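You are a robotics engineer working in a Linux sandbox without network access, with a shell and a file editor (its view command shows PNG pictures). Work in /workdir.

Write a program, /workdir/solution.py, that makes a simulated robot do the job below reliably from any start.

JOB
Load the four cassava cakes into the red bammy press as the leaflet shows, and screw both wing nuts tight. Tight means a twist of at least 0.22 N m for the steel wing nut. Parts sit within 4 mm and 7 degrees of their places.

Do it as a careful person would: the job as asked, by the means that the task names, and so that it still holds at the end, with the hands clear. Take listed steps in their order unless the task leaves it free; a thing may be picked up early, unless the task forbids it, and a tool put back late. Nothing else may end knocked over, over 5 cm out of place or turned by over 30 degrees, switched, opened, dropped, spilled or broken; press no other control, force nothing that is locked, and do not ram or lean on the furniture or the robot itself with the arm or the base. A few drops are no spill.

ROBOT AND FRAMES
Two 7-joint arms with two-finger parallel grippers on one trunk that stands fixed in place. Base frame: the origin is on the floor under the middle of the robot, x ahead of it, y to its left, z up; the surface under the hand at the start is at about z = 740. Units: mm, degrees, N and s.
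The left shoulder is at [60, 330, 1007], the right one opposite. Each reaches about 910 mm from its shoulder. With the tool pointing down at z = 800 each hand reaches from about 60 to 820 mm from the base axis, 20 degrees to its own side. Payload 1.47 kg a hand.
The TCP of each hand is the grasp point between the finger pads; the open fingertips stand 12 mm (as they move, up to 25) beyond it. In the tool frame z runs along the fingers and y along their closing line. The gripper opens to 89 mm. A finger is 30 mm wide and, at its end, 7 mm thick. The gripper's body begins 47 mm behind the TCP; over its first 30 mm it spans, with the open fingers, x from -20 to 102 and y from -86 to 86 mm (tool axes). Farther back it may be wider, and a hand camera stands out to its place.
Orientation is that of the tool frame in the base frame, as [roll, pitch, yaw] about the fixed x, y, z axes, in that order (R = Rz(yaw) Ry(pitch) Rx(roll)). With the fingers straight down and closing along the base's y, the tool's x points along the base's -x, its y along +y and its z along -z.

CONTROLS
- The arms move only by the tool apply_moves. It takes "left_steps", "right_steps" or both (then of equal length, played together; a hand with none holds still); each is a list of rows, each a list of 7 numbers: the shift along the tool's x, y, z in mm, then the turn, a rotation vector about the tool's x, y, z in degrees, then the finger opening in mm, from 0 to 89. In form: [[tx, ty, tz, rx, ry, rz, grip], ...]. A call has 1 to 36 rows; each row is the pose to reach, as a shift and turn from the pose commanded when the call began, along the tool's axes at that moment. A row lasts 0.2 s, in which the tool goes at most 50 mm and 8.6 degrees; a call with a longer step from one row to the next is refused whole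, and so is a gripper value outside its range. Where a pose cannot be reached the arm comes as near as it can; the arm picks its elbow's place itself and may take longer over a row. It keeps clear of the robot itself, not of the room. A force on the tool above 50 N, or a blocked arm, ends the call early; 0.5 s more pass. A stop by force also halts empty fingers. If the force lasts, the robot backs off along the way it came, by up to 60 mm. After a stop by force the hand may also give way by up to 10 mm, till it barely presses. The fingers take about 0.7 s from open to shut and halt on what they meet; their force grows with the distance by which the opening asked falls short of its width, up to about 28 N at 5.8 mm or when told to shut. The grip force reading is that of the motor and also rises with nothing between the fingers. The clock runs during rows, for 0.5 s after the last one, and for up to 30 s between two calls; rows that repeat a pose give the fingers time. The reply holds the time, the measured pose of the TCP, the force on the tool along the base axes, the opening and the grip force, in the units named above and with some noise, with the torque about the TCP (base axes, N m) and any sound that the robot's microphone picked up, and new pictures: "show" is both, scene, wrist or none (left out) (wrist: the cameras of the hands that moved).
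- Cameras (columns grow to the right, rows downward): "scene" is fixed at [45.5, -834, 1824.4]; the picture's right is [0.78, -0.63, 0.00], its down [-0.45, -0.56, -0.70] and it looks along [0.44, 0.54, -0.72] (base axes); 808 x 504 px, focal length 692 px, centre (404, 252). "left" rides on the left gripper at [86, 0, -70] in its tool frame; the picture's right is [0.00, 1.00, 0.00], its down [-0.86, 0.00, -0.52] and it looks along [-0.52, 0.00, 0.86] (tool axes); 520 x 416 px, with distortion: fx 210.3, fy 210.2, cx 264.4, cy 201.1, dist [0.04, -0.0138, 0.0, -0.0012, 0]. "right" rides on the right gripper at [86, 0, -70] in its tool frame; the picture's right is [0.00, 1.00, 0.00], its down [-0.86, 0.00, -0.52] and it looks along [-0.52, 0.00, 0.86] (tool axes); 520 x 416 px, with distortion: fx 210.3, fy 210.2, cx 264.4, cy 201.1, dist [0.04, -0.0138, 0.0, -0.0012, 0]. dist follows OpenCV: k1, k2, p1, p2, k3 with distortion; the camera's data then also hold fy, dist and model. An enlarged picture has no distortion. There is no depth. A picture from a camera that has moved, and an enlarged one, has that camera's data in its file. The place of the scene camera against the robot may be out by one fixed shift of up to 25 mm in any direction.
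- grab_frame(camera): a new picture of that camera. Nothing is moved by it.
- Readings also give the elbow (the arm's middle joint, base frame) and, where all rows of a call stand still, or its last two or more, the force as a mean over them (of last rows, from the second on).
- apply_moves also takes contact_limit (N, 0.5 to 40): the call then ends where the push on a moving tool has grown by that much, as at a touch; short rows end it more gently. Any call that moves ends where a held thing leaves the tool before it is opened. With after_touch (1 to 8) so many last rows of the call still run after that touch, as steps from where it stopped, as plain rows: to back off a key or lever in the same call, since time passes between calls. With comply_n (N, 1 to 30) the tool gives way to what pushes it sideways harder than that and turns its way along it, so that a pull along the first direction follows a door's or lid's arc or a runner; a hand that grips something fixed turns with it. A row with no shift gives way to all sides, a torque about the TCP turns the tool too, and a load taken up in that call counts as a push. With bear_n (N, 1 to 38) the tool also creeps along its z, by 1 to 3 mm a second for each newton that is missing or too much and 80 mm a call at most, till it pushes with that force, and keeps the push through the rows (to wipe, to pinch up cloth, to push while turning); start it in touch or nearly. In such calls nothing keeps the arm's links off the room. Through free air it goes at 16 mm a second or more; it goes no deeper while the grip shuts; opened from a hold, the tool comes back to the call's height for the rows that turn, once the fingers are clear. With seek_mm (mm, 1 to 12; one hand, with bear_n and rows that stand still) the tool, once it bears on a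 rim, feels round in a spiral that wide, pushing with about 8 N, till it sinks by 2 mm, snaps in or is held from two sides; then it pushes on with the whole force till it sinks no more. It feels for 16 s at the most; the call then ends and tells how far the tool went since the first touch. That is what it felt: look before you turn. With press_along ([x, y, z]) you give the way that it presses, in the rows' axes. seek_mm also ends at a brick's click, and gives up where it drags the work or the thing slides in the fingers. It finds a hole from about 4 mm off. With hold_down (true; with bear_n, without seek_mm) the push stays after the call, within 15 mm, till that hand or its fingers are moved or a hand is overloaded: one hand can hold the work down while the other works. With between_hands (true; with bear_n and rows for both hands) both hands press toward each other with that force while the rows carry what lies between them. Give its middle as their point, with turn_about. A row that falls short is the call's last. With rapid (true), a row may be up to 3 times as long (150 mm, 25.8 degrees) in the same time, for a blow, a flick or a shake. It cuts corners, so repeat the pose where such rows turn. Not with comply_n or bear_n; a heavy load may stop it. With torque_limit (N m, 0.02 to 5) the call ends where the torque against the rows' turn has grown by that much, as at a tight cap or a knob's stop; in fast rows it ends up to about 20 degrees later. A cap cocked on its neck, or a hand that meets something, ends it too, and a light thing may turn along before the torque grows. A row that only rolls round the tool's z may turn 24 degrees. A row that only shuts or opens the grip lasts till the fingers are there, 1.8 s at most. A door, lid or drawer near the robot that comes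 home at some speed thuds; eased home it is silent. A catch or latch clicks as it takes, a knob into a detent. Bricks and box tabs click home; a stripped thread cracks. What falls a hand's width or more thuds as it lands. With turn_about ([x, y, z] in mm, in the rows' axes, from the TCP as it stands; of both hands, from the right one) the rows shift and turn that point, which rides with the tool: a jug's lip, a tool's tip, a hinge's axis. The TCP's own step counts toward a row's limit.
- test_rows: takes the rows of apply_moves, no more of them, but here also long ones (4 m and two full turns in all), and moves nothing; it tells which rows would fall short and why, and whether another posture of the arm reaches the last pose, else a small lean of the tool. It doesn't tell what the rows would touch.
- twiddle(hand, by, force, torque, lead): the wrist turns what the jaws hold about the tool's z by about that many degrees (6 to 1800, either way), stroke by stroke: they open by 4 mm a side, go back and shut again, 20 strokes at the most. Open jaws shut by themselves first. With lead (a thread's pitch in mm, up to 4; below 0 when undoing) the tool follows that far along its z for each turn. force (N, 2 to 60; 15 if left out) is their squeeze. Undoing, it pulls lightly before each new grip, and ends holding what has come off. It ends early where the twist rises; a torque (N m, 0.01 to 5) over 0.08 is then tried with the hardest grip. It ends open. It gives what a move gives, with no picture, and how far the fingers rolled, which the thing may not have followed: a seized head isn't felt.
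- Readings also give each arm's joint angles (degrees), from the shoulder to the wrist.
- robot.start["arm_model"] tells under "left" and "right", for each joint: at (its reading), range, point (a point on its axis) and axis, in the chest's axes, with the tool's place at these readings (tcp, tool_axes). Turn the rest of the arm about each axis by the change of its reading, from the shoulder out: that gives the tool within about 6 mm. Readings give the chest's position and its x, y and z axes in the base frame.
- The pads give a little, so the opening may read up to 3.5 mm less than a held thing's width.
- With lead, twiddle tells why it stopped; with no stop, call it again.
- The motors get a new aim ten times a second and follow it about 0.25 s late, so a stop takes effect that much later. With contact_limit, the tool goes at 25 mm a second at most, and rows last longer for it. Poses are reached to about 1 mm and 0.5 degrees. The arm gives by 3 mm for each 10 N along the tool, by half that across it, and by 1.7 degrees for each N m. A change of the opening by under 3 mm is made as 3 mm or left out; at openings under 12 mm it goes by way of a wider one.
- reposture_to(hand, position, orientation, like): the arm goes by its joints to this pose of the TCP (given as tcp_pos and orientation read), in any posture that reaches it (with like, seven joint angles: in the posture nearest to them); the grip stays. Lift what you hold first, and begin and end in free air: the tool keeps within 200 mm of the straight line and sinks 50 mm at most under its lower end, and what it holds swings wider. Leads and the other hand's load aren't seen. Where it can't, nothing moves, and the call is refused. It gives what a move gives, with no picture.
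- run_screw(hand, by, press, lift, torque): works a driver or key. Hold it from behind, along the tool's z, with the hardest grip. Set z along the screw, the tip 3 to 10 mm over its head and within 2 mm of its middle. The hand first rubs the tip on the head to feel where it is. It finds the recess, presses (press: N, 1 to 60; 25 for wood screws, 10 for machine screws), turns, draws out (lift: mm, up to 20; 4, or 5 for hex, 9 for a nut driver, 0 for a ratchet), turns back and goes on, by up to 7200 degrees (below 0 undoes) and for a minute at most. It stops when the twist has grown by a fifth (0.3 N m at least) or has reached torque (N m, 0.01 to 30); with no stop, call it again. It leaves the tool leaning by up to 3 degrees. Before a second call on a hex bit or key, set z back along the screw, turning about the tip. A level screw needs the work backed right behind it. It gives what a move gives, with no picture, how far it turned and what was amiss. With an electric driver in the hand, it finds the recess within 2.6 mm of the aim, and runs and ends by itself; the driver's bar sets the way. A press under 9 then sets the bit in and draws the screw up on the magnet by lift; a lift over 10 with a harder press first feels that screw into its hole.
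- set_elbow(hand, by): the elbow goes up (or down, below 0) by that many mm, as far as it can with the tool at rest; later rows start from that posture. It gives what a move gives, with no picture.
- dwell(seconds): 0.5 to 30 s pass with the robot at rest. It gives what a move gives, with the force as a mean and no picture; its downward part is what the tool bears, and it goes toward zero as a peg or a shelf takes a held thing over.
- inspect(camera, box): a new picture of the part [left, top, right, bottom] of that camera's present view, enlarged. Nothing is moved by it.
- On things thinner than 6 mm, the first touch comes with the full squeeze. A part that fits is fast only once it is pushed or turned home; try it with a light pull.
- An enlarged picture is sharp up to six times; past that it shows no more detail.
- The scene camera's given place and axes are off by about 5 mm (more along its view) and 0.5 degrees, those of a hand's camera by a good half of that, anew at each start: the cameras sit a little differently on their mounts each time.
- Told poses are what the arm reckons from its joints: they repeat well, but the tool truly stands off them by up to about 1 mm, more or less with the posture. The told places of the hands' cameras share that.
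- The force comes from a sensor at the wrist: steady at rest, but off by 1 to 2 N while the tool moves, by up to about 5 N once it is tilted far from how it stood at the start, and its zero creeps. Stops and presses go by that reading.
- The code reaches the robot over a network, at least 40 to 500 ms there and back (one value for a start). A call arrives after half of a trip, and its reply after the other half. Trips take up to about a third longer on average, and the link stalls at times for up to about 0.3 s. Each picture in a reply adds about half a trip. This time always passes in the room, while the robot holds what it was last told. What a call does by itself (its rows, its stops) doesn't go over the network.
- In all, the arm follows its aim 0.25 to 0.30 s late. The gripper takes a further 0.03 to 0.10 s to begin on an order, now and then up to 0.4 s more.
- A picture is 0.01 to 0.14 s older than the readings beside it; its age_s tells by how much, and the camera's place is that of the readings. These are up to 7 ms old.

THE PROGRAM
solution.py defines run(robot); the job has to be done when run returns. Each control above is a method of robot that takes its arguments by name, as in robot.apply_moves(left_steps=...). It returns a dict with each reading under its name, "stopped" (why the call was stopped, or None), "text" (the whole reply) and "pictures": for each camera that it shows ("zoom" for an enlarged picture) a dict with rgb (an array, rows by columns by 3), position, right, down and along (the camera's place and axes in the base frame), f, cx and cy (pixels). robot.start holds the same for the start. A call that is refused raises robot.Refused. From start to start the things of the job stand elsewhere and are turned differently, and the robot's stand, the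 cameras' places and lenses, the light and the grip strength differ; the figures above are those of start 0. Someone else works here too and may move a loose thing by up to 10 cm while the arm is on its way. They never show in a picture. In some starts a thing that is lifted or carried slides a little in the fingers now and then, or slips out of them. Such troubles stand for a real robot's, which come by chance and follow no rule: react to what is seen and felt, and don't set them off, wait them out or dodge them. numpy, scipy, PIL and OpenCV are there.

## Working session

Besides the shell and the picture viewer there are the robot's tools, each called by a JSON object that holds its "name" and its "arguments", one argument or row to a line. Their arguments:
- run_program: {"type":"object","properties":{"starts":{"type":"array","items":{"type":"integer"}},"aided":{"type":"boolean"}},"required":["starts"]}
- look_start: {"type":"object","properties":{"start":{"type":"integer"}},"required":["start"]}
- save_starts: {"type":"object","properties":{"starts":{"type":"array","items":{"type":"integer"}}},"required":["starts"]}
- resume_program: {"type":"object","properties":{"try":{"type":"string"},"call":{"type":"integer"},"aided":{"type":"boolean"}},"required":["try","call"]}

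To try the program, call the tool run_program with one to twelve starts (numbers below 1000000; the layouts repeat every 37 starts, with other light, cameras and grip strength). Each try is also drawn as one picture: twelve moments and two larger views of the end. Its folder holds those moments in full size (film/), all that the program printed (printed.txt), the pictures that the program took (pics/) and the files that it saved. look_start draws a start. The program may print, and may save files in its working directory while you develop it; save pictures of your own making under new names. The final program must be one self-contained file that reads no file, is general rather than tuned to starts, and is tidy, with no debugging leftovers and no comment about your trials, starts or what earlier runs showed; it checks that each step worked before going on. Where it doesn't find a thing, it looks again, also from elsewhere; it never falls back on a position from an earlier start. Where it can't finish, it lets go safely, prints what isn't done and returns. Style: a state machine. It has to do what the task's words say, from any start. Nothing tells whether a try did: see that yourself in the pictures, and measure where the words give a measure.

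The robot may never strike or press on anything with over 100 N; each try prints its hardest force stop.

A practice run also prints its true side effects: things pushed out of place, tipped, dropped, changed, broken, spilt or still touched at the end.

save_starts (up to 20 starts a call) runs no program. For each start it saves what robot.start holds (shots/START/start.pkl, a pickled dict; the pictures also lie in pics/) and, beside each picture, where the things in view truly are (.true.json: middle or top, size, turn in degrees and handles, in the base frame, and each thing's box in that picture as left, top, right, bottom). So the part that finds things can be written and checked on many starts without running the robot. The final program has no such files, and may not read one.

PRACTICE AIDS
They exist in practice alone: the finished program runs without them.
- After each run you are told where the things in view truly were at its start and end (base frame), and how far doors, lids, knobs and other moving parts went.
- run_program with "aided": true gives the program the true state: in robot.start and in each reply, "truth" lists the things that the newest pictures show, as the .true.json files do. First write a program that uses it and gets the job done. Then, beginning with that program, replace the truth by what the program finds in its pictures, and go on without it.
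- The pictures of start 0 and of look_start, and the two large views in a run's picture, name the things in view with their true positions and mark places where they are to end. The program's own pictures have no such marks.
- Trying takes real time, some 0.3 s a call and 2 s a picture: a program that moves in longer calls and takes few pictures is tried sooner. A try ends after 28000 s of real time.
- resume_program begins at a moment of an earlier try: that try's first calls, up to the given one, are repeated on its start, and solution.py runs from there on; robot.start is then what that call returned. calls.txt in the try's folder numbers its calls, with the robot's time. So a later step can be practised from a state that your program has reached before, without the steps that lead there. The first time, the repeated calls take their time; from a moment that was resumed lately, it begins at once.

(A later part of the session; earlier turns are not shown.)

```bash
cd /workdir; cat src/f_plan.py; cat dev/ed.py dev/res.sh dev/devsol.py dev/odd.sh dev/sm.sh
```

```text
# ---------------------------------------------------------------- planning

# Of an upright part: the height of the grip on it, the least height of the fingertips, its width.
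HOLD = {"ring": (24, 10, 51), "cake": (17, 9, 42), "plunger": (31, 17, 22), "bar": (11, 2, 34), "nut": (16.5, 4, 39.5)}
# How low the fingertips may go when a part is set in.
FINGER_FLOOR = {"ring": 769.0, "cake": 798.0, "plunger": 798.0, "bar": 823.0, "nut": 842.0}
TILTS = (0, 5, -5, 10, -10, 20, -20, 30, -30, 38, -38, 45, -45)
ALL_ROUND = np.arange(0.0, 360.0, 10.0)
HOVER = 70.0
# Grips on a lying nut: the closing line's angle to the wings, its cost, the steepest tilt.
NUT_HOLDS = [(0, 0, 45), (90, 60, 10)] + [(side * angle, cost, steepest) for side in (1, -1) for angle, cost, steepest
                                          in ((17, 30, 45), (33, 25, 45), (50, 90, 45), (70, 110, 30))]
LAST_RESORT = 300

# How the tool may lean when it puts a part down: forward or back, and to the side.
LEANINGS = np.array(list(product(np.arange(-58.0, 48, 5), (0, 8, -8, 16, -16, 24, -24))))
LEANING_AXES = turn(LEANINGS[:, 1:] * (1, 0, 0)) @ tool_axes(0.0, LEANINGS[:, 0])

Hold = namedtuple("Hold", "cost point across width lowest steepest shifts tilt_cost", defaults=[(0, 8, -8), 0.5])
Grip = namedtuple("Grip", "cost tool width")
Goal = namedtuple("Goal", "cost pose turns slot")
Move = namedtuple("Move", "cost hand part width opening pick place slot")


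def grip_pose(point, yaw, tilt, lowest, width):
    """The tool pose whose pads close on the point with their lowest corner at this height."""
    R = tool_axes(yaw, float(tilt))
    sine, cosine, height = abs(R[2, 0]), -R[2, 2], point[2] - lowest
    behind = max(min(5, 0.65 * height, height / (sine + cosine)), (height - PAD_HALF * sine) / cosine)
    aside = PAD_HALF - (height - behind * cosine) / sine if tilt else 0.0
    return Pose(point + (behind - fingertip(width)) * R[:, 2] + aside * np.sign(R[2, 0]) * R[:, 0], R)


def lowest_finger(tool, width):
    return tool([(x * PAD_HALF, y * (width / 2 + 9), fingertip(width)) for x in (1, -1) for y in (1, -1)])[:, 2].min()


def is_round(kind, pose):
    """Whether the part looks the same from all sides."""
    return kind not in ("nut", "bar") and pose.lean < 12


def holds(kind, pose):
    """Where the fingers can close on a part that lies at this pose."""
    if pose.lean < 25:
        height, lowest, width = HOLD[kind]
        if kind == "bar":
            return [Hold(x / 4, (side * x, 0, height), (0, -side, 0), width, lowest, 40, (0,))
                    for x in (30, 50, 70) for side in (1, -1)]
        across = (1, 0, 0) if kind == "nut" or is_round(kind, pose) else np.cross(UP, pose.R[2])
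        found = [Hold(0, (0, 0, height), across, width, lowest, 45)]
        if kind == "nut":
            found += [Hold(20 + abs(angle), (0, 0, 8), toward(90.0 + angle), 18, 2, 30) for angle in (0, 15, -15)]
        return found
    if kind != "nut":
        height, lowest, width = {"ring": (18, 12, 51), "cake": (11, 9, 42), "plunger": (33, 2, 22)}[kind]
        return [Hold(0, (0, 0, height), np.cross(UP, pose.R[2]), width, lowest, 45)]
    return nut_holds(pose)


def roll_of(pose):
    """To which side a lying nut has rolled onto a wing; 0 if its wings are level."""
    return int(np.sign(pose.R[2, 0]) * (abs(pose.R[2, 0]) > 0.19))


def nut_holds(pose):
    """Where the fingers can close on a nut that lies on its side, by their angle to its wings."""
    found, corners = [], SHAPES["nut"].corners * (1, 0, 1)
    foot, rolled = pose(SHAPES["nut"].corners)[:, 2].min(), roll_of(pose)
    for angle, cost, steepest in NUT_HOLDS:
        # A wing tip that lies on the table gives a finger no hold; the slanted edge under it does.
        cost += LAST_RESORT * (rolled != 0 and angle not in (-33 * rolled, 90))
        across = turn([0, angle, 0])[:, 0]
        span = corners @ across
        ends = np.array([corners[np.abs(span - end) < 0.3].mean(0) for end in (span.min(), span.max())])
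        heights = pose(ends)[:, 2] - foot
        low = heights.min() < 7
        point = ends.mean(0) - pose.R[2] * (heights.mean() - max(4.2, heights.min()))
        found.append(Hold(cost, point, across, np.ptp(span), 0.2 if low else 1.5, steepest,
                          (0, 5, -5) if abs(angle) < 45 else (0,), 2.5 if low else 0.9))
    return found


def grips(kind, pose):
    """Ways to hold a part, the cheapest first."""
    found, foot = [], pose(SHAPES[kind].corners)[:, 2].min()
    ways = (-90,) if kind == "bar" or is_round(kind, pose) else (-90, 90)
    for hold, way, tilt in product(holds(kind, pose), ways, TILTS):
        if abs(tilt) <= hold.steepest:
            yaw, cost = heading(pose.R @ hold.across) + way, hold.tilt_cost * abs(tilt)
            tool = grip_pose(pose(hold.point), yaw, tilt, foot + hold.lowest, hold.width)
            for shift in hold.shifts if abs(tilt) <= 10 else (0,):
                found.append(Grip(hold.cost + cost + 0.3 * shift ** 2,
                                  pose.inverse() @ tool.shifted(shift * toward(yaw)), hold.width))
    return sorted((grip for grip in found if kind != "bar" or sees_hole(pose @ grip.tool, pose)), key=lambda grip: grip.cost)


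def sees_hole(tool, bar):
    """Whether the hand's camera sees the bar out to beyond its nearer hole."""
    end = bar((np.sign(bar.local(tool.p)[0]) * (STUDS[1] + 14), 0, 18))
    there = (tool @ Pose(CAMERA_PLACE, CAMERA_AXES)).local(end)
    return there[2] > 0 and there[1] / there[2] * CAMERA_FOCAL + CAMERA_CENTRE[1] > 15


class Planner:
    """Chooses the hand, the grip and the goal for the next part."""

    def __init__(self, world, hands):
        self.world, self.hands = world, hands
        self.spoilt, self.known = [], {}

    def stances(self, hand, tool, pivot, turns, opening, without=None):
        """The tool pose turned round a pivot: what each turn costs (inf if it cannot be), and the poses."""
        key = (hand.name, np.r_[tool.p, pivot, 100 * tool.R.ravel(), len(turns), opening].round().tobytes())
            positions, axes = pivot + about_z(turns) @ (tool.p - pivot), about_z(turns) @ tool.R
            above = np.maximum(positions + 50 * UP, np.minimum(positions + 105 * UP, positions * (1, 1, 0) + 925 * UP))
            slack = np.minimum(hand.slack(positions, axes), hand.slack(above, axes))
            costs = np.where(slack > 0, 0.4 * np.maximum(0, 25 - slack), np.inf)
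            reached = np.flatnonzero(slack > 0)
            if len(reached):
                around, above = hand.gaps(positions[reached], axes[reached], opening, without)
                costs[reached] += np.sqrt((np.maximum(0, 8 - around) ** 2).sum(1))
                costs[reached[(around.min(1) < 1.2) | (above.min(1) < 0.5)]] = np.inf
            for pose in self.spoilt:
                costs += 40 * ((flat_norm(positions - pose.p) < 25) & (angle_between(axes[..., 0], pose.R[:, 0]) < 28))
            self.known[key] = costs, positions, axes

    def best_move(self, part, pose, goals):
        """The cheapest move of a part that lies at this pose to one of goals(grip)."""
        best = None
        turns = ALL_ROUND if is_round(part.kind, pose) else np.zeros(1)
        key = np.r_[pose.p, pose.R.ravel()].tobytes()
            self.known[key] = grips(part.kind, pose)
        for grip in self.known[key]:
            if best and grip.cost + 15 > best.cost:
                break
            targets = goals(grip)
            for hand in self.hands if targets else ():
                for gap, cost in ((7, 0), (4, 15)):
                    picks = self.stances(hand, pose @ grip.tool, pose.p, turns, grip.width + 2 * gap, part)
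                    if np.isfinite(picks[0]).any():
                        break
                else:
                    continue
                twists = hand.twist_of(*picks[1:])
                starts = grip.cost + cost + picks[0] + 0.02 * np.abs(twists - hand.twist)
                for goal in targets:
                    places = self.stances(hand, goal.pose @ grip.tool, goal.pose.p, goal.turns, grip.width + 8, part)
                    totals = (starts[:, None] + goal.cost + places[0]
                              + 0.05 * np.abs(twists[:, None] - hand.twist_of(*places[1:])))
                    i, j = np.unravel_index(totals.argmin(), totals.shape)
                    if totals[i, j] < (best.cost if best else np.inf):
                        best = Move(totals[i, j], hand, part, grip.width, grip.width + 2 * gap,
                                    Pose(picks[1][i], picks[2][i]), Pose(places[1][j], places[2][j]), goal.slot)
        return best

    def slot_goal(self, kind, slot, grip):
        pose = self.world.slot_pose(kind, slot)
        lift = max(0.0, FINGER_FLOOR[kind] - lowest_finger(pose @ grip.tool, grip.width))
        steep = angle_between(grip.tool.axis, -UP) > 31 and kind != "bar"
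        return Goal(np.inf if steep else 0, pose.raised(lift), np.array([0.0, 180.0]) if kind == "bar" else ALL_ROUND, slot)

    def table_goal(self, part, R, spot, grip, turns=ALL_ROUND, cost=0.0):
        pose = part.shape.resting(R, spot, self.world.floor(spot))
        lift = max(0.0, self.world.floor(spot) + 1.5 - lowest_finger(pose @ grip.tool, grip.width))
        return Goal(cost + 3 * lift, pose.raised(lift), turns, None)

    def spots(self, part, near):
        """Open places on the table, the best first."""
        grid = disc(480, 30) + self.world.press.p + 12 * UP
        grid = grid[self.world.on_table(grid, 70) & (grid[:, 0] > 340) & (grid[:, 0] < self.world.press.p[0] + 120)]
        room = self.world.distance(grid, 110, part)
        reach = np.min([flat_norm(grid - hand.shoulder) for hand in self.hands], axis=0)
        costs = (0.4 * (110 - room) + 0.03 * (flat_norm(grid - near) + flat_norm(grid - self.world.press.p))
                 + 0.1 * np.maximum(0, np.abs(reach - 500) - 80))
        chosen = []
        for index in np.argsort(costs):
            if room[index] > part.shape.size + 12 and all(flat_distance(grid[index], s) > 70 for _, s in chosen):
                chosen.append((costs[index], grid[index]))
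        return chosen[:20]

    def standing_goals(self, part, grip, spots):
        """Ways to put a part down so nearly upright that it settles on its foot."""
        axes = LEANING_AXES @ grip.tool.R.T
        rests = angle_between(axes[..., 2], UP)
        costs = 0.8 * rests + 2 * np.maximum(0, rests - 28) + 0.5 * np.abs(LEANINGS[:, 1])
        return [self.table_goal(part, axes[index], spot, grip, cost=cost + costs[index])
                for index in costs.argsort()[:4] if rests[index] < 37 for cost, spot in spots]

    def onward(self, part, pose, spots):
        """The move that sets an upright part in, or that stands a fallen one up."""
        def goals(grip):
            if pose.lean < 25:
                return [self.slot_goal(part.kind, slot, grip) for slot in self.world.free_slots(part.kind)]
            return self.standing_goals(part, grip, spots)

        return self.best_move(part, pose, goals)

    def replan(self, move, held, to_slot):
        """A new goal for a part that has shifted in the fingers, or that would not go in."""
        self.known = {}
        hand, part, grip = move.hand, move.part, Grip(0, held.inverse(), move.width)
        pose = hand.pose @ held
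        spots = self.spots(part, pose.p)[:6]
        choices = ([self.slot_goal(part.kind, move.slot, grip)] if to_slot else [],
                   self.standing_goals(part, grip, spots),
                   [self.table_goal(part, pose.R, spot, grip, cost=cost) for cost, spot in spots])
        for goals in choices:
            moves = []
            for goal in goals:
                costs, positions, axes = self.stances(hand, goal.pose @ grip.tool, goal.pose.p, goal.turns, move.width + 8)
                costs = costs + goal.cost + 0.1 * np.abs(hand.twist_of(positions, axes) - hand.twist)
                best = costs.argmin()
                moves.append(move._replace(cost=costs[best], place=Pose(positions[best], axes[best]), slot=goal.slot))
            if any(np.isfinite(option.cost) for option in moves):
                return min(moves, key=lambda option: option.cost)
        return None

    def upright_stance(self, tool, turns, opening, without=None):
        """The hand that best takes this tool pose, turned round its own axis, and the turned pose."""
        self.known, options = {}, []
        for hand in self.hands:
            costs, positions, axes = self.stances(hand, tool, tool.p, turns, opening, without)
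            costs = (costs + 0.1 * np.abs(hand.twist_of(positions, axes) - 180 - 30 * hand.side)
                     + 0.02 * flat_distance(tool.p, hand.pose.p))
            options.append((costs.min(), hand, Pose(positions[costs.argmin()], axes[costs.argmin()])))
        cost, hand, pose = min(options, key=lambda option: option[0])
        if not np.isfinite(cost):
            raise Trouble("neither hand can stand upright there")
        return hand, pose

    def detour(self, part):
        """A move to another place on the table from which the part can go on."""
        fallback, attitudes = None, [part.pose]
        if part.kind == "nut" and not part.upright and not roll_of(part.pose):
            # On its hub alone a nut rolls away; tipped onto both wings it lies still.
            attitudes.insert(0, stood_up(part.pose, FALLEN["nut"][-1][0]))
        spots = [spot for _, spot in self.spots(part, part.middle)
                 if not part.upright or flat_distance(spot, part.middle) > 40]
        for attitude, spot in product(attitudes, spots[:20 if part.upright else 4]):
            moves = []
            for angle in [0.0] if part.upright else np.arange(0.0, 360.0, 30.0):
                R, turns = about_z(angle) @ attitude.R, ALL_ROUND if part.upright else np.zeros(1)
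                move = self.best_move(part, part.pose, lambda grip: [self.table_goal(part, R, spot, grip, turns)])
                after = move and self.onward(part, part.shape.resting(move.place.R @ move.pick.R.T @ part.pose.R, spot), [(0, spot)])
                fallback = fallback or move
                if after:
                    moves.append(move._replace(cost=move.cost + 0.3 * after.cost))
            if moves:
                return min(moves, key=lambda move: move.cost)
        return fallback

    def roundabout(self, part):
        """A move over the table for a part that cannot go straight into the press."""
        move = None if part.upright else self.onward(part, part.pose, self.spots(part, part.middle)[:5])
        if move and move.cost < LAST_RESORT:
            return move
        return min(filter(None, (move, self.detour(part))), key=lambda move: move.cost, default=None)

    def plan(self, kind):
        """The next move that brings a part of this kind nearer to its place, if there is one."""
        self.known = {}
        parts, slots = self.world.loose(kind), self.world.free_slots(kind)
        moves = [[self.best_move(part, part.pose, lambda grip: [self.slot_goal(kind, slot, grip)])
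                  if part.upright else None for slot in slots] for part in parts]
        costs = np.array([[move.cost if move else 500 for move in row] for row in moves])
        chosen = [moves[i][j] for i, j in zip(*linear_sum_assignment(costs)) if moves[i][j]]
        if chosen:
            return min(chosen, key=lambda move: move.cost + 0.02 * flat_distance(move.pick.p, move.hand.pose.p))
        for way in (self.roundabout, self.make_room):
            for part in parts:
                move = way(part)
                if move:
                    return move
        return None

    def make_room(self, part):
        """A move that takes a neighbour away from a part that no grip fits."""
        def gap(other):
            return part.shape.distance(part.pose.local(other.middle[None]), 999)[0] - other.shape.size

        for other in sorted((other for other in self.world.loose() if other is not part), key=gap)[:4]:
            if other.kind != "bar" and gap(other) < 60:
                far = [spot for _, spot in self.spots(other, other.middle)
                       if flat_distance(spot, part.middle) > part.shape.size + 120]
                move = self.best_move(other, other.pose, lambda grip: [
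                    self.table_goal(other, other.pose.R, spot, grip) for spot in far[:5]])
                if move:
                    return move
        return None


import glob
def sub(p,*pairs):
    p=glob.glob('/workdir/src/'+p+'*.py')[0] if len(p)==1 else p
    s=open(p).read()
    for a,b in zip(pairs[::2],pairs[1::2]):
        assert a in s,(p,a[:80])
        s=s.replace(a,b)
    open(p,'w').write(s)
def between(p,a,b,new):
    p=glob.glob('/workdir/src/'+p+'*.py')[0]
    s=open(p).read(); i=s.index(a); j=s.index(b,i) if b else len(s)
    open(p,'w').write(s[:i]+new+s[j:])
#!/bin/bash
# res.sh [pickle] [kinds] -> writes the dev solution.py, resuming from that state / only those kinds
cp /workdir/dev/devsol.py /workdir/solution.py
[ -n "$1" ] && sed -i "s#^RESUME=None#RESUME='$(realpath $1)'#" /workdir/solution.py
[ -n "$2" ] && sed -i "s#^ONLY=None#ONLY='$2'#" /workdir/solution.py
grep -E '^(RESUME|ONLY)' /workdir/solution.py
import sys; sys.path.insert(0,'/workdir/dev')
import harness
from harness import *
sources(globals()); harness.NS=globals()
RESUME=None
ONLY=None
if ONLY:
    Job.next_kind=lambda self: next((k for k in ONLY.split(',') if self.world.free_slots(k)),None)
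    Job.screw=lambda self: None
    Job.finish=lambda self: print('left',[k for k in ONLY.split(',') if self.world.free_slots(k)])
def run(robot):
    robot=Spy(robot)
    if RESUME:
        old,state=restore(RESUME)
        fresh=Job.__new__(Job); r=type('R',(),{'start':old.hands[0].readings})(); Job.__init__(fresh,r)
        for k,v in vars(fresh).items():
            if not hasattr(old,k): setattr(old,k,v)
        for h,g in zip(old.hands,fresh.hands):
            h.parking=g.parking
            for k,v in vars(g).items():
                if not hasattr(h,k): setattr(h,k,v)
        for p in old.world.parts:
            if not hasattr(p,'propped'): p.propped=False
        old.run(state)
    else: Job(robot).run()
    print('real',round(time.time()-robot.t0),round(robot.real),'calls',robot.n)
#!/bin/bash
# only the lines of sm.sh with something odd in them
/workdir/dev/sm.sh $1 | grep -vE '^[0-9]+ (ring|cake|plunger|nut) [lr][0-9] c[0-9]+ \[[^]]*\] [0-9] t[0-9]+ [0-9]+ *(untangle *)*$' | grep -vE '^(untangle *)*$' | sed -E 's/untangle//g; s/stopped in row ([0-9]+) \((left|right) hand\): the held thing left[^;]*;[^;]*;/LEFT r\1;/; s/ +/ /g'
#!/bin/bash
# compact summary: moves, troubles, odd values
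for d in /workdir/runs/$1*; do echo "== $d"; python - $d <<'P'
import sys,re
L=open(sys.argv[1]+'/log.txt').read().splitlines(); out=[]
for l in L:
    m=re.match(r'\[(\d+)\] (.*)',l)
    if not m: continue
    n,t=m.groups(); w=t.split()
    if t.startswith('# move'): out.append(f"\n{n} {w[2]} {w[3][0]}{w[4][0]} c{w[5]} "+re.sub(r'\.\d*|\s+(?=\s)','',t[t.index('['):t.index(']')+1]).replace('[ ','[')+' '+' '.join(t[t.index(']')+1:].split()).replace('tilt ','t'))
    elif t.startswith('# held'): 
        v=[float(x) for x in t[t.index('[')+1:t.index(']')].split()]
        if float(w[2])<0.7 or max(map(abs,v))>3 or float(w[-1])>3: out.append(f"held@{n}:{w[2]},{[round(x) for x in v]},{w[-1]}")
    elif t.startswith('# target'):
        v=[float(x) for x in t[t.index('[')+1:t.index(']')].split()]
        if float(w[2])<0.6 or max(map(abs,v))>2: out.append(f"tgt@{n}:{w[2]},{[round(x,1) for x in v]}")
    elif t.startswith('# in slot'):
        if float(w[5])<0.75 or (w[3]=='cake' and float(w[5])<0.87): out.append(f"slot@{n}:{w[3]}{w[4]},{w[5]}")
    elif t.startswith('# pick shift'):
        v=[float(x) for x in t[t.index('[')+1:t.index(']')].split()]
        if max(map(abs,v))>3 or 'False' in t: out.append(f"pick@{n}:{[round(x) for x in v]}{'False' if 'False' in t else ''}")
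    elif t.startswith('# lowered') or t.startswith('# sought'):
        v=[float(x) for x in t[t.index('[')+1:t.index(']')].split()]
        if v[2]>1.5 or 'sought' in t: out.append(f"{w[1]}@{n}{[round(x,1) for x in v]}")
    elif t.startswith('# missing'): out.append(f"\n{n} "+t[2:t.index(']')+1])
    elif t.startswith('# nut'): 
        if float(w[3])<0.75: out.append(f"nutq@{n}:{w[3]}")
    elif t.startswith('# turned'): out.append(f"turn@{n}:{w[2]}/{w[4]}{w[5][0]}")
    elif t.startswith('# calibrated'):
        if w[3]!='True': out.append(t)
    elif t.startswith(('# stud','# wiggled','# TROUBLE','REFUSED','# new goal','# nudged','# set down','# LIMIT')): out.append(f"@{n} {t.lstrip('# ')[:110]};")
    elif t.startswith('==') and w[1] in('search','nudge','review'): out.append(f"{w[1].upper()}@{n}")
    if 'SOUND' in t: out.append(f"@{n} "+t[t.index('SOUND'):][:80])
    if ' repos ' in t: out.append('untangle')
print(' '.join(out))
P
done
```

```bash
cd /workdir; grep -h -B1 "RECOVER" runs/029_*/log.txt runs/030_*/log.txt | cut -c1-210 | head -90
```

```text
[121] r apply 36 {'contact_limit': 2} t257 [593.8, -173.8, 828.3] [-179.9, 0.0, 50.3] F [-0.9, -0.3, 0.1] op 0.0 0.0 17.4 q [11, 26, 6, 106, -4, 48, -32] stopped in row 14 (right hand): the force on the tool ch
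[121] # RECOVER touch left 22.7 [594.0, -174.0, 782.0] 51
[122] r apply 24 {'bear_n': 2.5} t263 [593.2, -173.8, 820.0] [179.9, -0.1, 49.8] F [0.0, -0.4, 0.4] op 0.0 0.0 17.1 q [10, 26, 7, 107, -4, 46, -31] 
[122] # RECOVER twist 2.5 left 13.4 [592.0, -173.0, 778.0] 26 [592.0, -173.0, 778.0]
[123] r apply 21 {'contact_limit': 2} t264 [593.0, -173.9, 819.9] [179.9, -0.1, 49.6] F [-0.3, -0.6, 0.5] op 0.0 0.0 17.6 q [10, 26, 7, 107, -4, 46, -30] stopped in row 3 (right hand): the force on the tool cha
[123] # RECOVER touch left 14.3 [592.0, -173.0, 778.0] 26
[124] r apply 24 {'bear_n': 3.5} t269 [592.9, -173.7, 804.3] [180.0, 0.0, 50.0] F [0.0, 0.1, 3.3] op 0.0 0.0 18.6 q [10, 28, 7, 108, -5, 45, -30] 
[124] # RECOVER twist 3.5 left -2.3 [592.0, -173.0, 770.0] 0 [593.0, -174.0, 778.0]
--
[156] r apply 9 {'contact_limit': 2} t335 [593.8, -107.5, 806.4] [179.9, -0.1, 49.9] F [-0.3, -0.1, 0.2] op 0.0 0.0 19.5 q [15, 32, 8, 101, -6, 47, -23] stopped in row 9 (right hand): the force on the tool chan
[156] # RECOVER touch left 0.8 [594.0, -107.0, 771.0] 0
--
[96] r apply 36 {'contact_limit': 2} t212 [662.5, -178.7, 827.6] [179.9, -0.3, 40.4] F [0.5, -0.5, 0.6] op 0.0 0.0 22.3 q [17, 37, -4, 88, 3, 54, -28] stopped in row 16 (right hand): the force on the tool chang
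[96] # RECOVER touch left 22.0 [664.0, -178.0, 782.0] 49
[97] r apply 24 {'bear_n': 2.5} t217 [662.9, -178.8, 827.1] [179.7, 0.2, 39.8] F [1.7, -0.1, 3.1] op 0.0 0.0 21.4 q [16, 38, -2, 87, 2, 55, -26] 
[97] # RECOVER twist 2.5 left 20.5 [663.0, -178.0, 781.0] 46 [664.0, -178.0, 778.0]
[98] r apply 31 {'contact_limit': 2} t218 [662.8, -178.6, 827.0] [180.0, 0.4, 40.0] F [0.7, -0.7, 1.2] op 0.0 0.0 21.5 q [16, 38, -2, 87, 2, 56, -27] stopped in row 4 (right hand): the force on the tool changed
[98] # RECOVER touch left 21.4 [663.0, -178.0, 781.0] 47
[99] r apply 24 {'bear_n': 3.5} t224 [662.9, -179.3, 813.8] [-180.0, 0.0, 39.9] F [0.4, -0.6, 0.2] op 0.0 0.0 21.6 q [14, 39, -1, 88, 0, 53, -26] 
[99] # RECOVER twist 3.5 left 7.2 [662.0, -177.0, 771.0] 0 [663.0, -178.0, 778.0]
--
[135] r apply 36 {'contact_limit': 2} t285 [663.5, -245.2, 822.6] [179.8, 0.1, 40.3] F [1.0, -0.4, 0.5] op 0.0 0.0 18.5 q [8, 36, 1, 92, -1, 53, -32] stopped in row 23 (right hand): the force on the tool change
[135] # RECOVER touch left 17.0 [665.0, -243.0, 779.0] 30
[136] r apply 24 {'bear_n': 2.5} t290 [663.1, -244.8, 822.3] [-179.8, 0.1, 40.2] F [1.0, -0.5, 3.0] op 0.0 0.0 18.0 q [6, 36, 2, 91, -1, 53, -31] 
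[136] # RECOVER twist 2.5 left 15.7 [664.0, -244.0, 779.0] 30 [664.0, -244.0, 778.0]
[137] r apply 24 {'contact_limit': 2} t291 [662.7, -244.7, 822.3] [-179.8, 0.2, 40.0] F [0.8, -0.3, 1.2] op 0.0 0.0 17.7 q [6, 36, 2, 91, -1, 53, -31] stopped in row 2 (right hand): the force on the tool change
[137] # RECOVER touch left 16.7 [664.0, -244.0, 779.0] 29
[138] r apply 24 {'bear_n': 3.5} t297 [663.0, -245.4, 818.9] [179.9, -0.2, 39.8] F [0.6, -0.2, 0.1] op 0.0 0.0 18.0 q [6, 36, 3, 92, -2, 52, -30] 
[138] # RECOVER twist 3.5 left 12.3 [664.0, -244.0, 777.0] 21 [664.0, -244.0, 778.0]
[139] r apply 20 {'contact_limit': 2} t301 [663.5, -245.9, 806.2] [179.9, -0.1, 39.8] F [0.5, -0.4, 0.3] op 0.0 0.0 18.1 q [6, 37, 3, 92, -2, 51, -31] 
[139] # RECOVER touch left 0.6 [664.0, -243.0, 771.0] 0
--
[171] r apply 36 {'contact_limit': 2} t358 [663.6, -178.7, 822.0] [179.7, 0.1, 40.2] F [0.7, -0.9, 0.6] op 0.0 0.0 20.3 q [10, 38, 5, 87, -4, 54, -24] stopped in row 24 (right hand): the force on the tool chang
[171] # RECOVER touch left 16.4 [664.0, -178.0, 779.0] 31
[172] r apply 24 {'bear_n': 2.5} t363 [663.8, -178.2, 816.7] [-179.8, 0.0, 39.8] F [0.8, -0.7, 0.2] op 0.0 0.0 21.0 q [10, 39, 6, 87, -4, 54, -23] 
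[172] # RECOVER twist 2.5 left 10.1 [665.0, -178.0, 771.0] 0 [664.0, -178.0, 778.0]
--
[202] r apply 36 {'contact_limit': 2} t417 [662.9, -244.7, 822.2] [179.8, 0.2, 40.1] F [0.5, -0.7, 0.6] op 0.0 0.0 21.2 q [4, 36, 6, 92, -4, 53, -29] stopped in row 25 (right hand): the force on the tool change
[202] # RECOVER touch left 16.6 [664.0, -244.0, 779.0] 30
[203] r apply 24 {'bear_n': 2.5} t423 [662.3, -245.5, 817.3] [-179.6, 0.1, 40.2] F [0.1, -1.0, 0.0] op 0.0 0.0 21.8 q [3, 36, 6, 92, -4, 53, -30] 
[203] # RECOVER twist 2.5 left 10.7 [664.0, -244.0, 777.0] 19 [664.0, -244.0, 778.0]
[204] r apply 17 {'contact_limit': 2} t427 [663.4, -245.6, 807.1] [-179.7, 0.0, 40.0] F [0.6, -0.8, 0.3] op 0.0 0.0 21.7 q [3, 37, 6, 92, -4, 51, -30] 
[204] # RECOVER touch left 1.5 [663.0, -244.0, 771.0] 0
--
[94] r apply 36 {'contact_limit': 2} t224 [594.0, -108.7, 822.1] [-179.8, 0.0, 49.8] F [-0.1, 0.3, 0.6] op 0.0 0.0 21.3 q [17, 30, 6, 101, -4, 49, -25] stopped in row 23 (right hand): the force on the tool chan
[94] # RECOVER touch left 16.5 [594.0, -109.0, 779.0] 148
[95] r apply 24 {'bear_n': 2.5} t230 [593.4, -109.5, 816.4] [179.7, 0.3, 50.1] F [0.1, 0.2, -0.2] op 0.0 0.0 20.8 q [16, 31, 7, 101, -5, 49, -24] 
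[95] # RECOVER twist 2.5 left 9.8 [594.0, -109.0, 777.0] 158 [594.0, -109.0, 778.0]
[96] r apply 16 {'contact_limit': 2} t232 [593.5, -109.2, 815.8] [179.7, 0.2, 49.9] F [0.2, 0.2, 0.0] op 0.0 0.0 20.9 q [16, 31, 7, 101, -5, 49, -24] stopped in row 5 (right hand): the force on the tool changed
[96] # RECOVER touch left 10.2 [594.0, -109.0, 777.0] 161
[97] r apply 24 {'bear_n': 3.5} t237 [593.3, -109.1, 803.4] [-179.9, -0.1, 50.1] F [0.2, 0.8, 3.2] op 0.0 0.0 22.1 q [16, 32, 8, 102, -6, 47, -24] 
[97] # RECOVER twist 3.5 left -3.2 [591.0, -108.0, 770.0] 180 [593.0, -108.0, 778.0]
[98] r apply 4 {'contact_limit': 2} t239 [593.8, -109.9, 804.3] [-179.9, 0.0, 50.2] F [-0.2, 0.3, 0.8] op 0.0 0.0 22.2 q [16, 32, 8, 101, -6, 47, -24] 
[98] # RECOVER touch left -1.3 [592.0, -109.0, 770.0] 180
[99] r apply 24 {'bear_n': 4.5} t244 [593.9, -108.1, 803.0] [179.9, -0.2, 49.6] F [0.3, 0.5, 4.3] op 0.0 0.0 22.2 q [15, 32, 8, 102, -6, 47, -23] 
[99] # RECOVER twist 4.5 left -3.6 [594.0, -107.0, 770.0] 180 [593.0, -108.0, 778.0]
--
[448] r apply 36 {'contact_limit': 2} t858 [592.4, -174.9, 820.9] [-180.0, 0.0, 50.0] F [-0.4, 0.1, 0.7] op 0.0 0.0 18.0 q [4, 27, 13, 107, -8, 47, -28] stopped in row 25 (right hand): the force on the tool cha
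[448] # RECOVER touch left 15.3 [593.0, -175.0, 779.0] 29
[449] r apply 24 {'bear_n': 3} t863 [591.7, -174.4, 804.8] [179.9, 0.0, 49.9] F [-0.8, 0.5, 1.8] op 0.0 0.0 18.2 q [5, 28, 13, 108, -9, 45, -28] 
[449] # RECOVER twist 3 left -1.8 [593.0, -174.0, 770.0] 0 [592.0, -175.0, 778.0]
--
[192] r apply 9 {'contact_limit': 2} t383 [594.1, -179.0, 805.9] [-179.9, -0.1, 50.4] F [-0.4, 0.2, 1.9] op 0.0 0.0 21.7 q [6, 28, 11, 108, -7, 45, -30] 
[192] # RECOVER touch left 0.3 [594.0, -178.0, 771.0] 0
--
[228] r apply 9 {'contact_limit': 2} t450 [592.0, -36.4, 805.9] [-179.9, -0.1, 60.2] F [-0.6, 0.4, 0.3] op 0.0 0.0 22.2 q [17, 38, 14, 92, -11, 51, -25] 
[228] # RECOVER touch left 0.3 [593.0, -36.0, 771.0] 0
--
[112] r apply 8 {'contact_limit': 2} t258 [593.6, -244.2, 806.5] [-179.9, -0.3, 39.9] F [0.4, 0.4, -0.1] op 0.0 0.0 20.4 q [5, 25, 4, 111, -2, 43, -29] stopped in row 8 (right hand): the force on the tool chang
[112] # RECOVER touch left 0.9 [594.0, -245.0, 771.0] 0
--
[429] r apply 9 {'contact_limit': 2} t882 [593.1, -310.0, 806.4] [179.7, -0.2, 30.4] F [1.1, 0.6, -0.1] op 0.0 0.0 20.1 q [-5, 24, 8, 113, -5, 42, -25] 
[429] # RECOVER touch left 0.8 [593.0, -310.0, 771.0] 0
--
[486] r apply 8 {'contact_limit': 2} t993 [593.7, -309.9, 806.1] [-179.8, 0.0, 30.1] F [1.1, 0.6, 0.1] op 0.0 0.0 18.6 q [-5, 25, 8, 113, -4, 43, -25] stopped in row 8 (right hand): the force on the tool change
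[486] # RECOVER touch left 0.5 [592.0, -310.0, 771.0] 0
--
[458] r apply 9 {'contact_limit': 2} t924 [592.5, -175.6, 805.9] [-180.0, -0.3, 50.4] F [0.1, -0.1, -0.1] op 0.0 0.0 20.1 q [4, 28, 14, 108, -9, 45, -28] 
[458] # RECOVER touch left 0.3 [593.0, -173.0, 771.0] 0
```

```bash
cd /workdir; cat dev/harness.py dev/lib.py dev/build.py; cat src/c_view.py
```

```text
"""dev only: wraps the robot, logs calls, exposes truth"""
import glob,time,pickle,sys,traceback,os,io
import numpy as np, cv2
np.set_printoptions(precision=2,suppress=True,linewidth=220)
SPY=[None]
def sources(ns,upto='z'):
    for f in sorted(glob.glob('/workdir/src/*.py')):
        if f.split('/')[-1][0]<=upto: exec(compile(open(f).read(),f,'exec'),ns)
def note(*a):
    if SPY[0]: SPY[0].log('#',*a)
LAST=[None]
def draw(v,shape,pose,screens=(),again=False):
    if not SPY[0]: return
    im=LAST[0] if again and LAST[0] is not None else v.rgb.copy(); LAST[0]=im
    P,_=v.visible(shape,pose,screens)
    for u in v.project(pose(P)): cv2.circle(im,(int(u[0]*16),int(u[1]*16)),20,(0,255,255) if again else (0,255,0),-1,cv2.LINE_AA,4)
    os.makedirs('dbg',exist_ok=True); cv2.imwrite(f'dbg/{SPY[0].n:03d}.jpg',im[...,::-1])
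NS={}
class P(pickle.Pickler):
    def persistent_id(s,o):
        if isinstance(o,Spy): return ('robot',)
        if isinstance(o,type) and NS.get(o.__name__) is o: return ('cls',o.__name__)
        if isinstance(o,NS['View']): return ('none',)
        if isinstance(o,NS['Shape']):
            for k,v in NS['SHAPES'].items():
                if v is o: return ('shape',k)
        if isinstance(o,dict) and 'rgb' in o: return ('none',)
class U(pickle.Unpickler):
    def persistent_load(s,i):
        return {'robot':lambda:SPY[0],'cls':lambda:NS[i[1]],'none':lambda:None,'shape':lambda:NS['SHAPES'][i[1]]}[i[0]]()
def stage(job,state):
    s=SPY[0]; s.log('==',state,f'real {time.time()-s.t0:.0f}')
    job.planner.known={}
    os.makedirs('st',exist_ok=True)
    with open(f'st/{s.n:03d}_{state}.pkl','wb') as f: P(f).dump(job)
def restore(path):
    job=U(open(path,'rb')).load(); n,state=os.path.basename(path)[:-4].split('_',1)
    if SPY[0]: SPY[0].n=int(n)
    return job,state
class Spy:
    def __init__(s,robot):
        s._r=robot; s.start=robot.start; s.Refused=robot.Refused; s.n=0; s.f=open('log.txt','w',buffering=1); s.seen=[]; s.t0=time.time(); s.real=0; SPY[0]=s
    def log(s,*a): print(f'[{s.n}]',*a,file=s.f)
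    def __getattr__(s,name):
        fn=getattr(s._r,name)
        def call(**kw):
            t=time.time()
            try: r=fn(**kw)
            except s.Refused as e: s.log('REFUSED',name,e); raise
            s.real+=time.time()-t; s.n+=1
            h='left' if ('left_steps' in kw or kw.get('hand')=='left' or kw.get('camera')=='left') else 'right'
            if 'truth' in r: s.seen=r['truth']
            o={k:v for k,v in kw.items() if not k.endswith('_steps') and k not in('hand','camera','position','orientation','like','press_along')}
            if name=='inspect':
                s.log(h[0],'inspect',kw['box'])
                if s.seen:
                    with open('truth.txt','a') as f: print(s.n,[(t['name'].split()[-1],t['centre'],t['yaw'],t['tilt']) for t in s.seen],file=f)
                return r
            n=len(kw.get(h+'_steps',[])); g=kw[h+'_steps'][-1][6] if n else ''
            if h+'_tcp_pos' in r:
                s.log(h[0],name[:5],n,o or '',f"t{r['clock']:.0f}",r[h+'_tcp_pos'],r[h+'_orientation'],'F',r[h+'_force'],'op',g and round(g,1),r[h+'_opening'],r[h+'_gripper_force'],'q',[round(a) for a in r[h+'_joint angles']],(r.get('stopped') or '')[:150], *(['SOUND',r[k]] for k in r if 'sound' in k))
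            if name in('twiddle','run_screw') or 'seek_mm' in kw: s.log('   ',{k:v for k,v in r.items() if not k.startswith(('left','right','chest','pictures','text','truth'))},'T',r[h+'_torque'])
            return r
        return call
import glob,json,pickle,sys,time
import numpy as np
from PIL import Image
np.set_printoptions(precision=2,suppress=True,linewidth=200)
for _f in sorted(glob.glob('/workdir/src/*.py')): exec(compile(open(_f).read(),_f,'exec'))
sys.path.insert(0,'/workdir/dev')
from mont import mont
def load(path):
    path=path[:-4] if path.endswith('.png') else path
    d=json.load(open(path+'.json')); d['rgb']=np.array(Image.open(path+'.png').convert('RGB')); return d
def overlay(v,shape,pose,im=None,col=(0,255,0),k=1,screens=()):
    im=cv2.resize(v.rgb,None,fx=k,fy=k,interpolation=cv2.INTER_CUBIC) if im is None else im
    P,_=v.visible(shape,pose,screens)
    for u in (v.project(pose(P))+.5)*k-.5: cv2.circle(im,(int(u[0]*16),int(u[1]*16)),14,col,-1,cv2.LINE_AA,4)
    return im
import harness; harness.NS=globals()
def zooms(R):
    ns=[int(l[1:l.index(']')]) for l in open(R+'/log.txt') if ' inspect ' in l]
    return dict(zip(ns[::-1],sorted(glob.glob(R+'/pics/*_zoom.png'),key=lambda f:int(os.path.basename(f).split('_')[0]))[::-1]))
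def state_before(R,n):
    fs=[f for f in sorted(glob.glob(R+'/st/*.pkl'),key=os.path.getmtime) if int(os.path.basename(f).split('_')[0])<n]
    return harness.restore(fs[-1])[0]
def viewof(R,n,job=None):
    job=job or state_before(R,n); pic=load(zooms(R)[n]); pose=None
    import re
    name=None
    for l in open(R+'/log.txt'):
        k=int(l[1:l.index(']')])
        if k==n and ' inspect ' in l: name=l.split()[1]
    for l in open(R+'/log.txt'):
        k=int(l[1:l.index(']')])
        m=re.match(r'\[\d+\] '+name+r' .* t\d+ (\[.*?\]) (\[.*?\]) F .* op \S* (\S+) ',l)
        if m and k<n: pose=Pose(eval(m[1]),Rotation.from_euler('xyz',eval(m[2]),degrees=True).as_matrix()); op=float(m[3])
    h=[h for h in job.hands if h.name[0]==name][0]
    v=View(pic,h.correction,[(Shape(finger_solids(op)+PALM),pose)]); v.tool=pose; v.opening=op
    return v
import os
class Stop(Exception): pass
IMS=[]
def note(*a): print('   ',*a)
def draw(v,shape,pose,screens=(),again=False):
    im=overlay(v,shape,pose,IMS.pop() if again and IMS else None,(0,255,255) if again else (0,255,0),1,screens); IMS.append(im)
def readings_at(R,n):
    import re
    out={}
    for l in open(R+'/log.txt'):
        m=re.match(r'\[(\d+)\] ([lr]) .* t\d+ (\[.*?\]) (\[.*?\]) F .* op \S* (\S+) (\S+) q (\[.*?\])',l)
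        if m and int(m[1])<n:
            h='left' if m[2]=='l' else 'right'
            out.update({h+'_tcp_pos':eval(m[3]),h+'_orientation':eval(m[4]),h+'_opening':float(m[5]),h+'_gripper_force':float(m[6]),h+'_joint angles':eval(m[7])})
    return out
def mock(R,n):
    """the job as it was before inspect call n; inspect gives the saved pictures, a move raises Stop"""
    job=state_before(R,n); Z=zooms(R); k=[n]
    class Rb:
        Refused=KeyError
        def inspect(s,**kw):
            if k[0] not in Z: raise Stop()
            k[0]+=1; return {'pictures':{'zoom':load(Z[k[0]-1])}}
        def apply_moves(s,**kw): raise Stop()
    job.robot=Rb()
    for h in job.hands: h.robot=job.robot
    job.hands[0].readings.update(readings_at(R,n))
    return job
def calls(R,pat):
    import re
    return [int(l[1:l.index(']')]) for l in open(R+'/log.txt') if re.search(pat,l)]
def sheet(name,cols=4,w=400):
    ims=[cv2.resize(i,(w,w*4//5),interpolation=cv2.INTER_AREA) for i in IMS]
    while len(ims)%cols: ims.append(ims[0]*0)
    Image.fromarray(np.vstack([np.hstack(ims[i:i+cols]) for i in range(0,len(ims),cols)])).save('/workdir/view/'+name+'.png')
def job_from_log(R,n):
    """a stand-in job (no st/ files): corrections and press from the log, parts from truth.txt"""
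    import re,types
    w=World(); hands=[]
    for l in open(R+'/log.txt'):
        m=re.match(r'\[\d+\] # calibrated (\w+) \w+ \[(.*?)\] \[(.*?)\]',l)
        if m: hands.append(types.SimpleNamespace(name=m[1],correction=np.array(m[2].split(),float))); p=np.array(m[3].split(),float)
    w.fixtures['press']=Pose(p,about_z(90.)); w.fixtures['leaflet']=Pose(p+(203,0,0),about_z(-90.))
    T={int(l.split()[0]):eval(l.split(' ',1)[1]) for l in open(R+'/truth.txt')}
    for k in sorted(T):
        if k>n: break
        for a,c,y,t in T[k]:
            if a=='tray': w.fixtures['tray']=Pose([c[0],c[1],740],about_z(y))
            elif a in COUNT and a!='nut' and all(flat_distance(q.middle,c)>5 for q in w.parts): w.parts.append(Part(a,SHAPES[a].resting(about_z(y if a=='bar' else 0.),c,744 if a=='cake' else 740),9))
    return types.SimpleNamespace(world=w,hands=hands)
"""concatenates src/*.py into solution.py without the #dev lines"""
import glob,re,sys
parts=[]
for f in sorted(glob.glob('/workdir/src/*.py')):
    lines=[l for l in open(f).read().splitlines() if not l.rstrip().endswith('#dev')]
    parts.append('\n'.join(lines).strip('\n'))
text='\n\n\n'.join(parts)+'\n'
assert not re.search(r'\b(note|draw|stage)\(',text)
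compile(text,'solution.py','exec')
open(sys.argv[1] if len(sys.argv)>1 else '/workdir/solution.py','w').write(text)
print(len(text.splitlines()),'lines; longest',max(map(len,text.splitlines())))


# ---------------------------------------------------------------- pictures

Fit = namedtuple("Fit", "pose quality count")

# How far a fit may move a thing: along x, y, z (mm) and about them (degrees).
SLIDING = (20, 20, 0.01, 0.01, 0.01, 0.01)
ON_THE_FLAT = (20, 20, 0.01, 0.01, 0.01, 20)
FREELY = (20, 20, 20, 20, 20, 20)


class View:
    """An enlarged hand camera picture: a pinhole camera with its image."""

    def __init__(self, picture, correction=np.zeros(6), screens=()):
        self.picture, self.rgb, self.screens = picture, picture["rgb"], list(screens)
        left, _, right = np.linalg.svd(np.array([picture[k] for k in ("right", "down", "along")]).T)
        self.told = Pose(picture["position"], left @ right)
        self.focal = float(picture["f"])
        self.centre = np.array([picture["cx"], picture["cy"]]) - 0.5
        self.limits = np.array(self.rgb.shape[1::-1])
        self.correct(correction)
        self._fields = {}

    def correct(self, correction):
        self.camera = self.told @ Pose(correction[:3], turn(correction[3:]))
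        self.eye = self.camera.p
        return self

    def project(self, points):
        q = self.camera.local(points)
        return q[..., :2] / np.maximum(q[..., 2:], 1.0) * self.focal + self.centre

    def lift(self, pixels, z):
        """Where the rays through these pixels meet the level z."""
        x = (np.asarray(pixels, float) - self.centre) / self.focal
        rays = np.concatenate([x, np.ones(x.shape[:-1] + (1,))], -1) @ self.camera.R.T
        return self.eye + rays * ((z - self.eye[2]) / np.minimum(rays[..., 2:], -1e-3))

    def contains(self, pixels, margin=2):
        return ((pixels >= margin) & (pixels < self.limits - 1 - margin)).all(-1)

    def scale(self, point):
        """Pixels per mm at this point."""
        return self.focal / max(self.camera.local(point)[2], 30.0)

    def sample(self, image, pixels):
        pixels = np.clip(pixels, -9999, 9999).astype(np.float32)
        return cv2.remap(image, pixels[..., 0], pixels[..., 1], cv2.INTER_LINEAR)

    def cover(self, solids, pose, grow=0.0):
        """Mask of the pixels that these solids cover."""
        mask = np.zeros(self.rgb.shape[:2], np.uint8)
        for _, corners in solids:
            points = pose(corners)
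            points = points[self.camera.local(points)[:, 2] > 10]
            if len(points) > 2:
                hull = cv2.convexHull(np.clip(self.project(points), -9999, 9999).round().astype(np.int32))
                cv2.fillConvexPoly(mask, hull, 1)
                cv2.polylines(mask, [hull], True, 1, min(200, 1 + int(2 * grow * self.scale(points.mean(0)))))
        return mask > 0

    def field(self, name):
        """Smoothed, white-balanced and edge images, made when first asked for."""
        if not self._fields:
            soft = cv2.GaussianBlur(self.rgb.astype(np.float32), (0, 0), 1.0)
            tone = np.sqrt(soft + 8) * 20
            gx, gy = (cv2.Sobel(tone, cv2.CV_32F, *d, ksize=3, scale=1 / 8) for d in ((1, 0), (0, 1)))
            power = (gx * gx + gy * gy).sum(2)
            floor = max(1.5, 2.2 * float(np.sqrt(np.percentile(power, 40))))
            double = np.dstack([(gx * gx - gy * gy).sum(2), 2 * (gx * gy).sum(2)])
            colours = soft[::4, ::4].reshape(-1, 3) + 4
            saturation = np.ptp(colours, axis=1) / colours.max(1)
            grey = np.median(colours[saturation <= max(0.3, np.percentile(saturation, 5))], axis=0)
            self._fields = {"soft": soft, "colour": (soft + 4) / grey, "tone": tone, "floor": floor,
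                            "edge": np.sqrt(power), "grain": double / (power + (1.5 * floor) ** 2)[..., None]}
        return self._fields[name]

    def trace(self, points, tangents):
        """Pixels and image normals of edge points."""
        pixels = self.project(points)
        along = unit(self.project(points + 0.05 * tangents) - pixels)
        return pixels, np.c_[along[:, 1], -along[:, 0]]

    def find_edges(self, pixels, normals, reach):
        """Offset to the best edge along each normal, and whether there is one."""
        steps = np.arange(-reach - 1, reach + 1.01, 0.5)
        lines = pixels[:, None] + steps[None, :, None] * normals[:, None]
        aside = 2 * (normals[:, None, ::-1] * (1, -1))
        left, middle, right = (self.sample(self.field("tone"), lines + k * aside) for k in (-1, 0, 1))
        tone = (left + middle + right) / 3
        slope = np.linalg.norm(tone[:, 2:] - tone[:, :-2], axis=2)
        crossing = np.linalg.norm(right - left, axis=2)[:, 2:-2] / 4
        before, here, after = slope[:, :-2], slope[:, 1:-1], slope[:, 2:]
        steps, floor = steps[2:-2], 0.65 * self.field("floor")
        peaks = (here >= before) & (here >= after) & (here > floor) & (crossing < 0.55 * here)
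        merit = peaks * np.minimum(here, 8 * floor) * np.exp(-(steps / reach) ** 2)
        rows, best = np.arange(len(pixels)), merit.argmax(1)
        a, b, c = before[rows, best], here[rows, best], after[rows, best]
        return steps[best] + np.clip(0.25 * (a - c) / (a - 2 * b + c - 1e-6), -0.25, 0.25), merit[rows, best] > 0

    def visible(self, shape, pose, screens=()):
        points, tangents = shape.outline(pose, self.eye, self.screens + list(screens))
        inside = self.contains(self.project(pose(points)), 4)
        return points[inside], tangents[inside]

    def search(self, shape, poses, radius, screens, keep):
        """Slides each pose over a level disc and gives the best matches of the outline."""
        middle = poses[0](shape.middle)
        step = max(1.0, 1.3 / self.scale(middle), radius / 22)
        grain = cv2.GaussianBlur(self.field("grain"), (0, 0), 0.45 * step * self.scale(middle))
        shifts, matches = disc(radius, step), []
        for pose in poses:
            points, tangents = self.visible(shape, pose, screens)
            if len(points) < 12:
                continue
            thin = slice(None, None, 1 + len(points) // 130)
            points, tangents = pose(points[thin]), tangents[thin] @ pose.R.T
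            want = doubled(self.trace(points, tangents)[1]).astype(np.float32)
            x, y, z = ((shifts @ self.camera.R).T[..., None].astype(np.float32)
                       + self.camera.local(points).T[:, None].astype(np.float32))
            columns, rows = (value / z * self.focal + float(centre) for value, centre in zip((x, y), self.centre))
            scores = cv2.remap(grain, columns, rows, cv2.INTER_LINEAR).reshape(len(shifts), -1) @ want.ravel() / len(want)
            matches.append((scores.max(), pose.shifted(shifts[scores.argmax()])))
        return [pose for _, pose in sorted(matches, key=lambda m: -m[0])[:keep]]

    def fit(self, shape, start, freedom=ON_THE_FLAT, screens=(), frame=np.eye(3), reaches=(1.6, 1.0, 0.7)):
        """Draws the outline onto the picture's edges; freedom counts along the frame's axes."""
        middle, freedom = start(shape.middle), np.array(freedom, float)
        scale = self.scale(middle)

        def moved(x):
            R = turn(frame @ (x[3:] * freedom[3:]))
            return Pose(middle + frame @ (x[:3] * freedom[:3]) + R @ (start.p - middle), R @ start.R)

        x = np.zeros(6)
        for reach in (*reaches, None):
            pose = moved(x)
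            points, tangents = self.visible(shape, pose, screens)
            if len(points) < 12:
                return Fit(pose, 0.0, 0)
            pixels, normals = self.trace(pose(points), tangents @ pose.R.T)
            offsets, good = self.find_edges(pixels, normals, max(2.0, round((reach or 0.7) * scale)))
            if reach is None or good.sum() < 8:
                return Fit(pose, float(np.mean(good & (np.abs(offsets) < max(0.9, 0.4 * scale)))), len(points))
            edges = pixels + offsets[:, None] * normals
            noise = max(0.5, 0.2 * scale)
            for _ in range(4):
                def misses(y):
                    return ((self.project(moved(y)(points[good])) - edges[good]) * normals[good]).sum(1) / noise
                miss = misses(x)
                slopes = np.array([(misses(x + 1e-3 * e) - miss) / 1e-3 for e in np.eye(6)]).T
                weights = 0.25 / (1 + miss ** 2)
                x = x - np.linalg.solve(slopes.T @ (slopes * weights[:, None]) + np.eye(6),
                                        slopes.T @ (miss * weights) + x)

    def locate(self, shape, poses, radius, freedom=ON_THE_FLAT, screens=(), frame=np.eye(3)):
        """The best fit that starts from one of these poses, each slid by up to the radius."""
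        keep, reaches = (8, (4.0, 2.5, 1.6, 1.0, 0.7)) if freedom is FREELY else (3, (1.6, 1.0, 0.7))
        starts = self.search(shape, poses, radius, screens, keep) + (poses if len(poses) == 1 else [])
        fits = [self.fit(shape, pose, freedom, screens, frame, reaches) for pose in starts]
        return max(fits, key=lambda f: f.quality, default=Fit(poses[0], 0.0, 0))


def doubled(normals):
    """Directions as double angles, so that an edge matches whichever side is the brighter."""
    return np.c_[normals[:, 0] ** 2 - normals[:, 1] ** 2, 2 * normals[:, 0] * normals[:, 1]]
```

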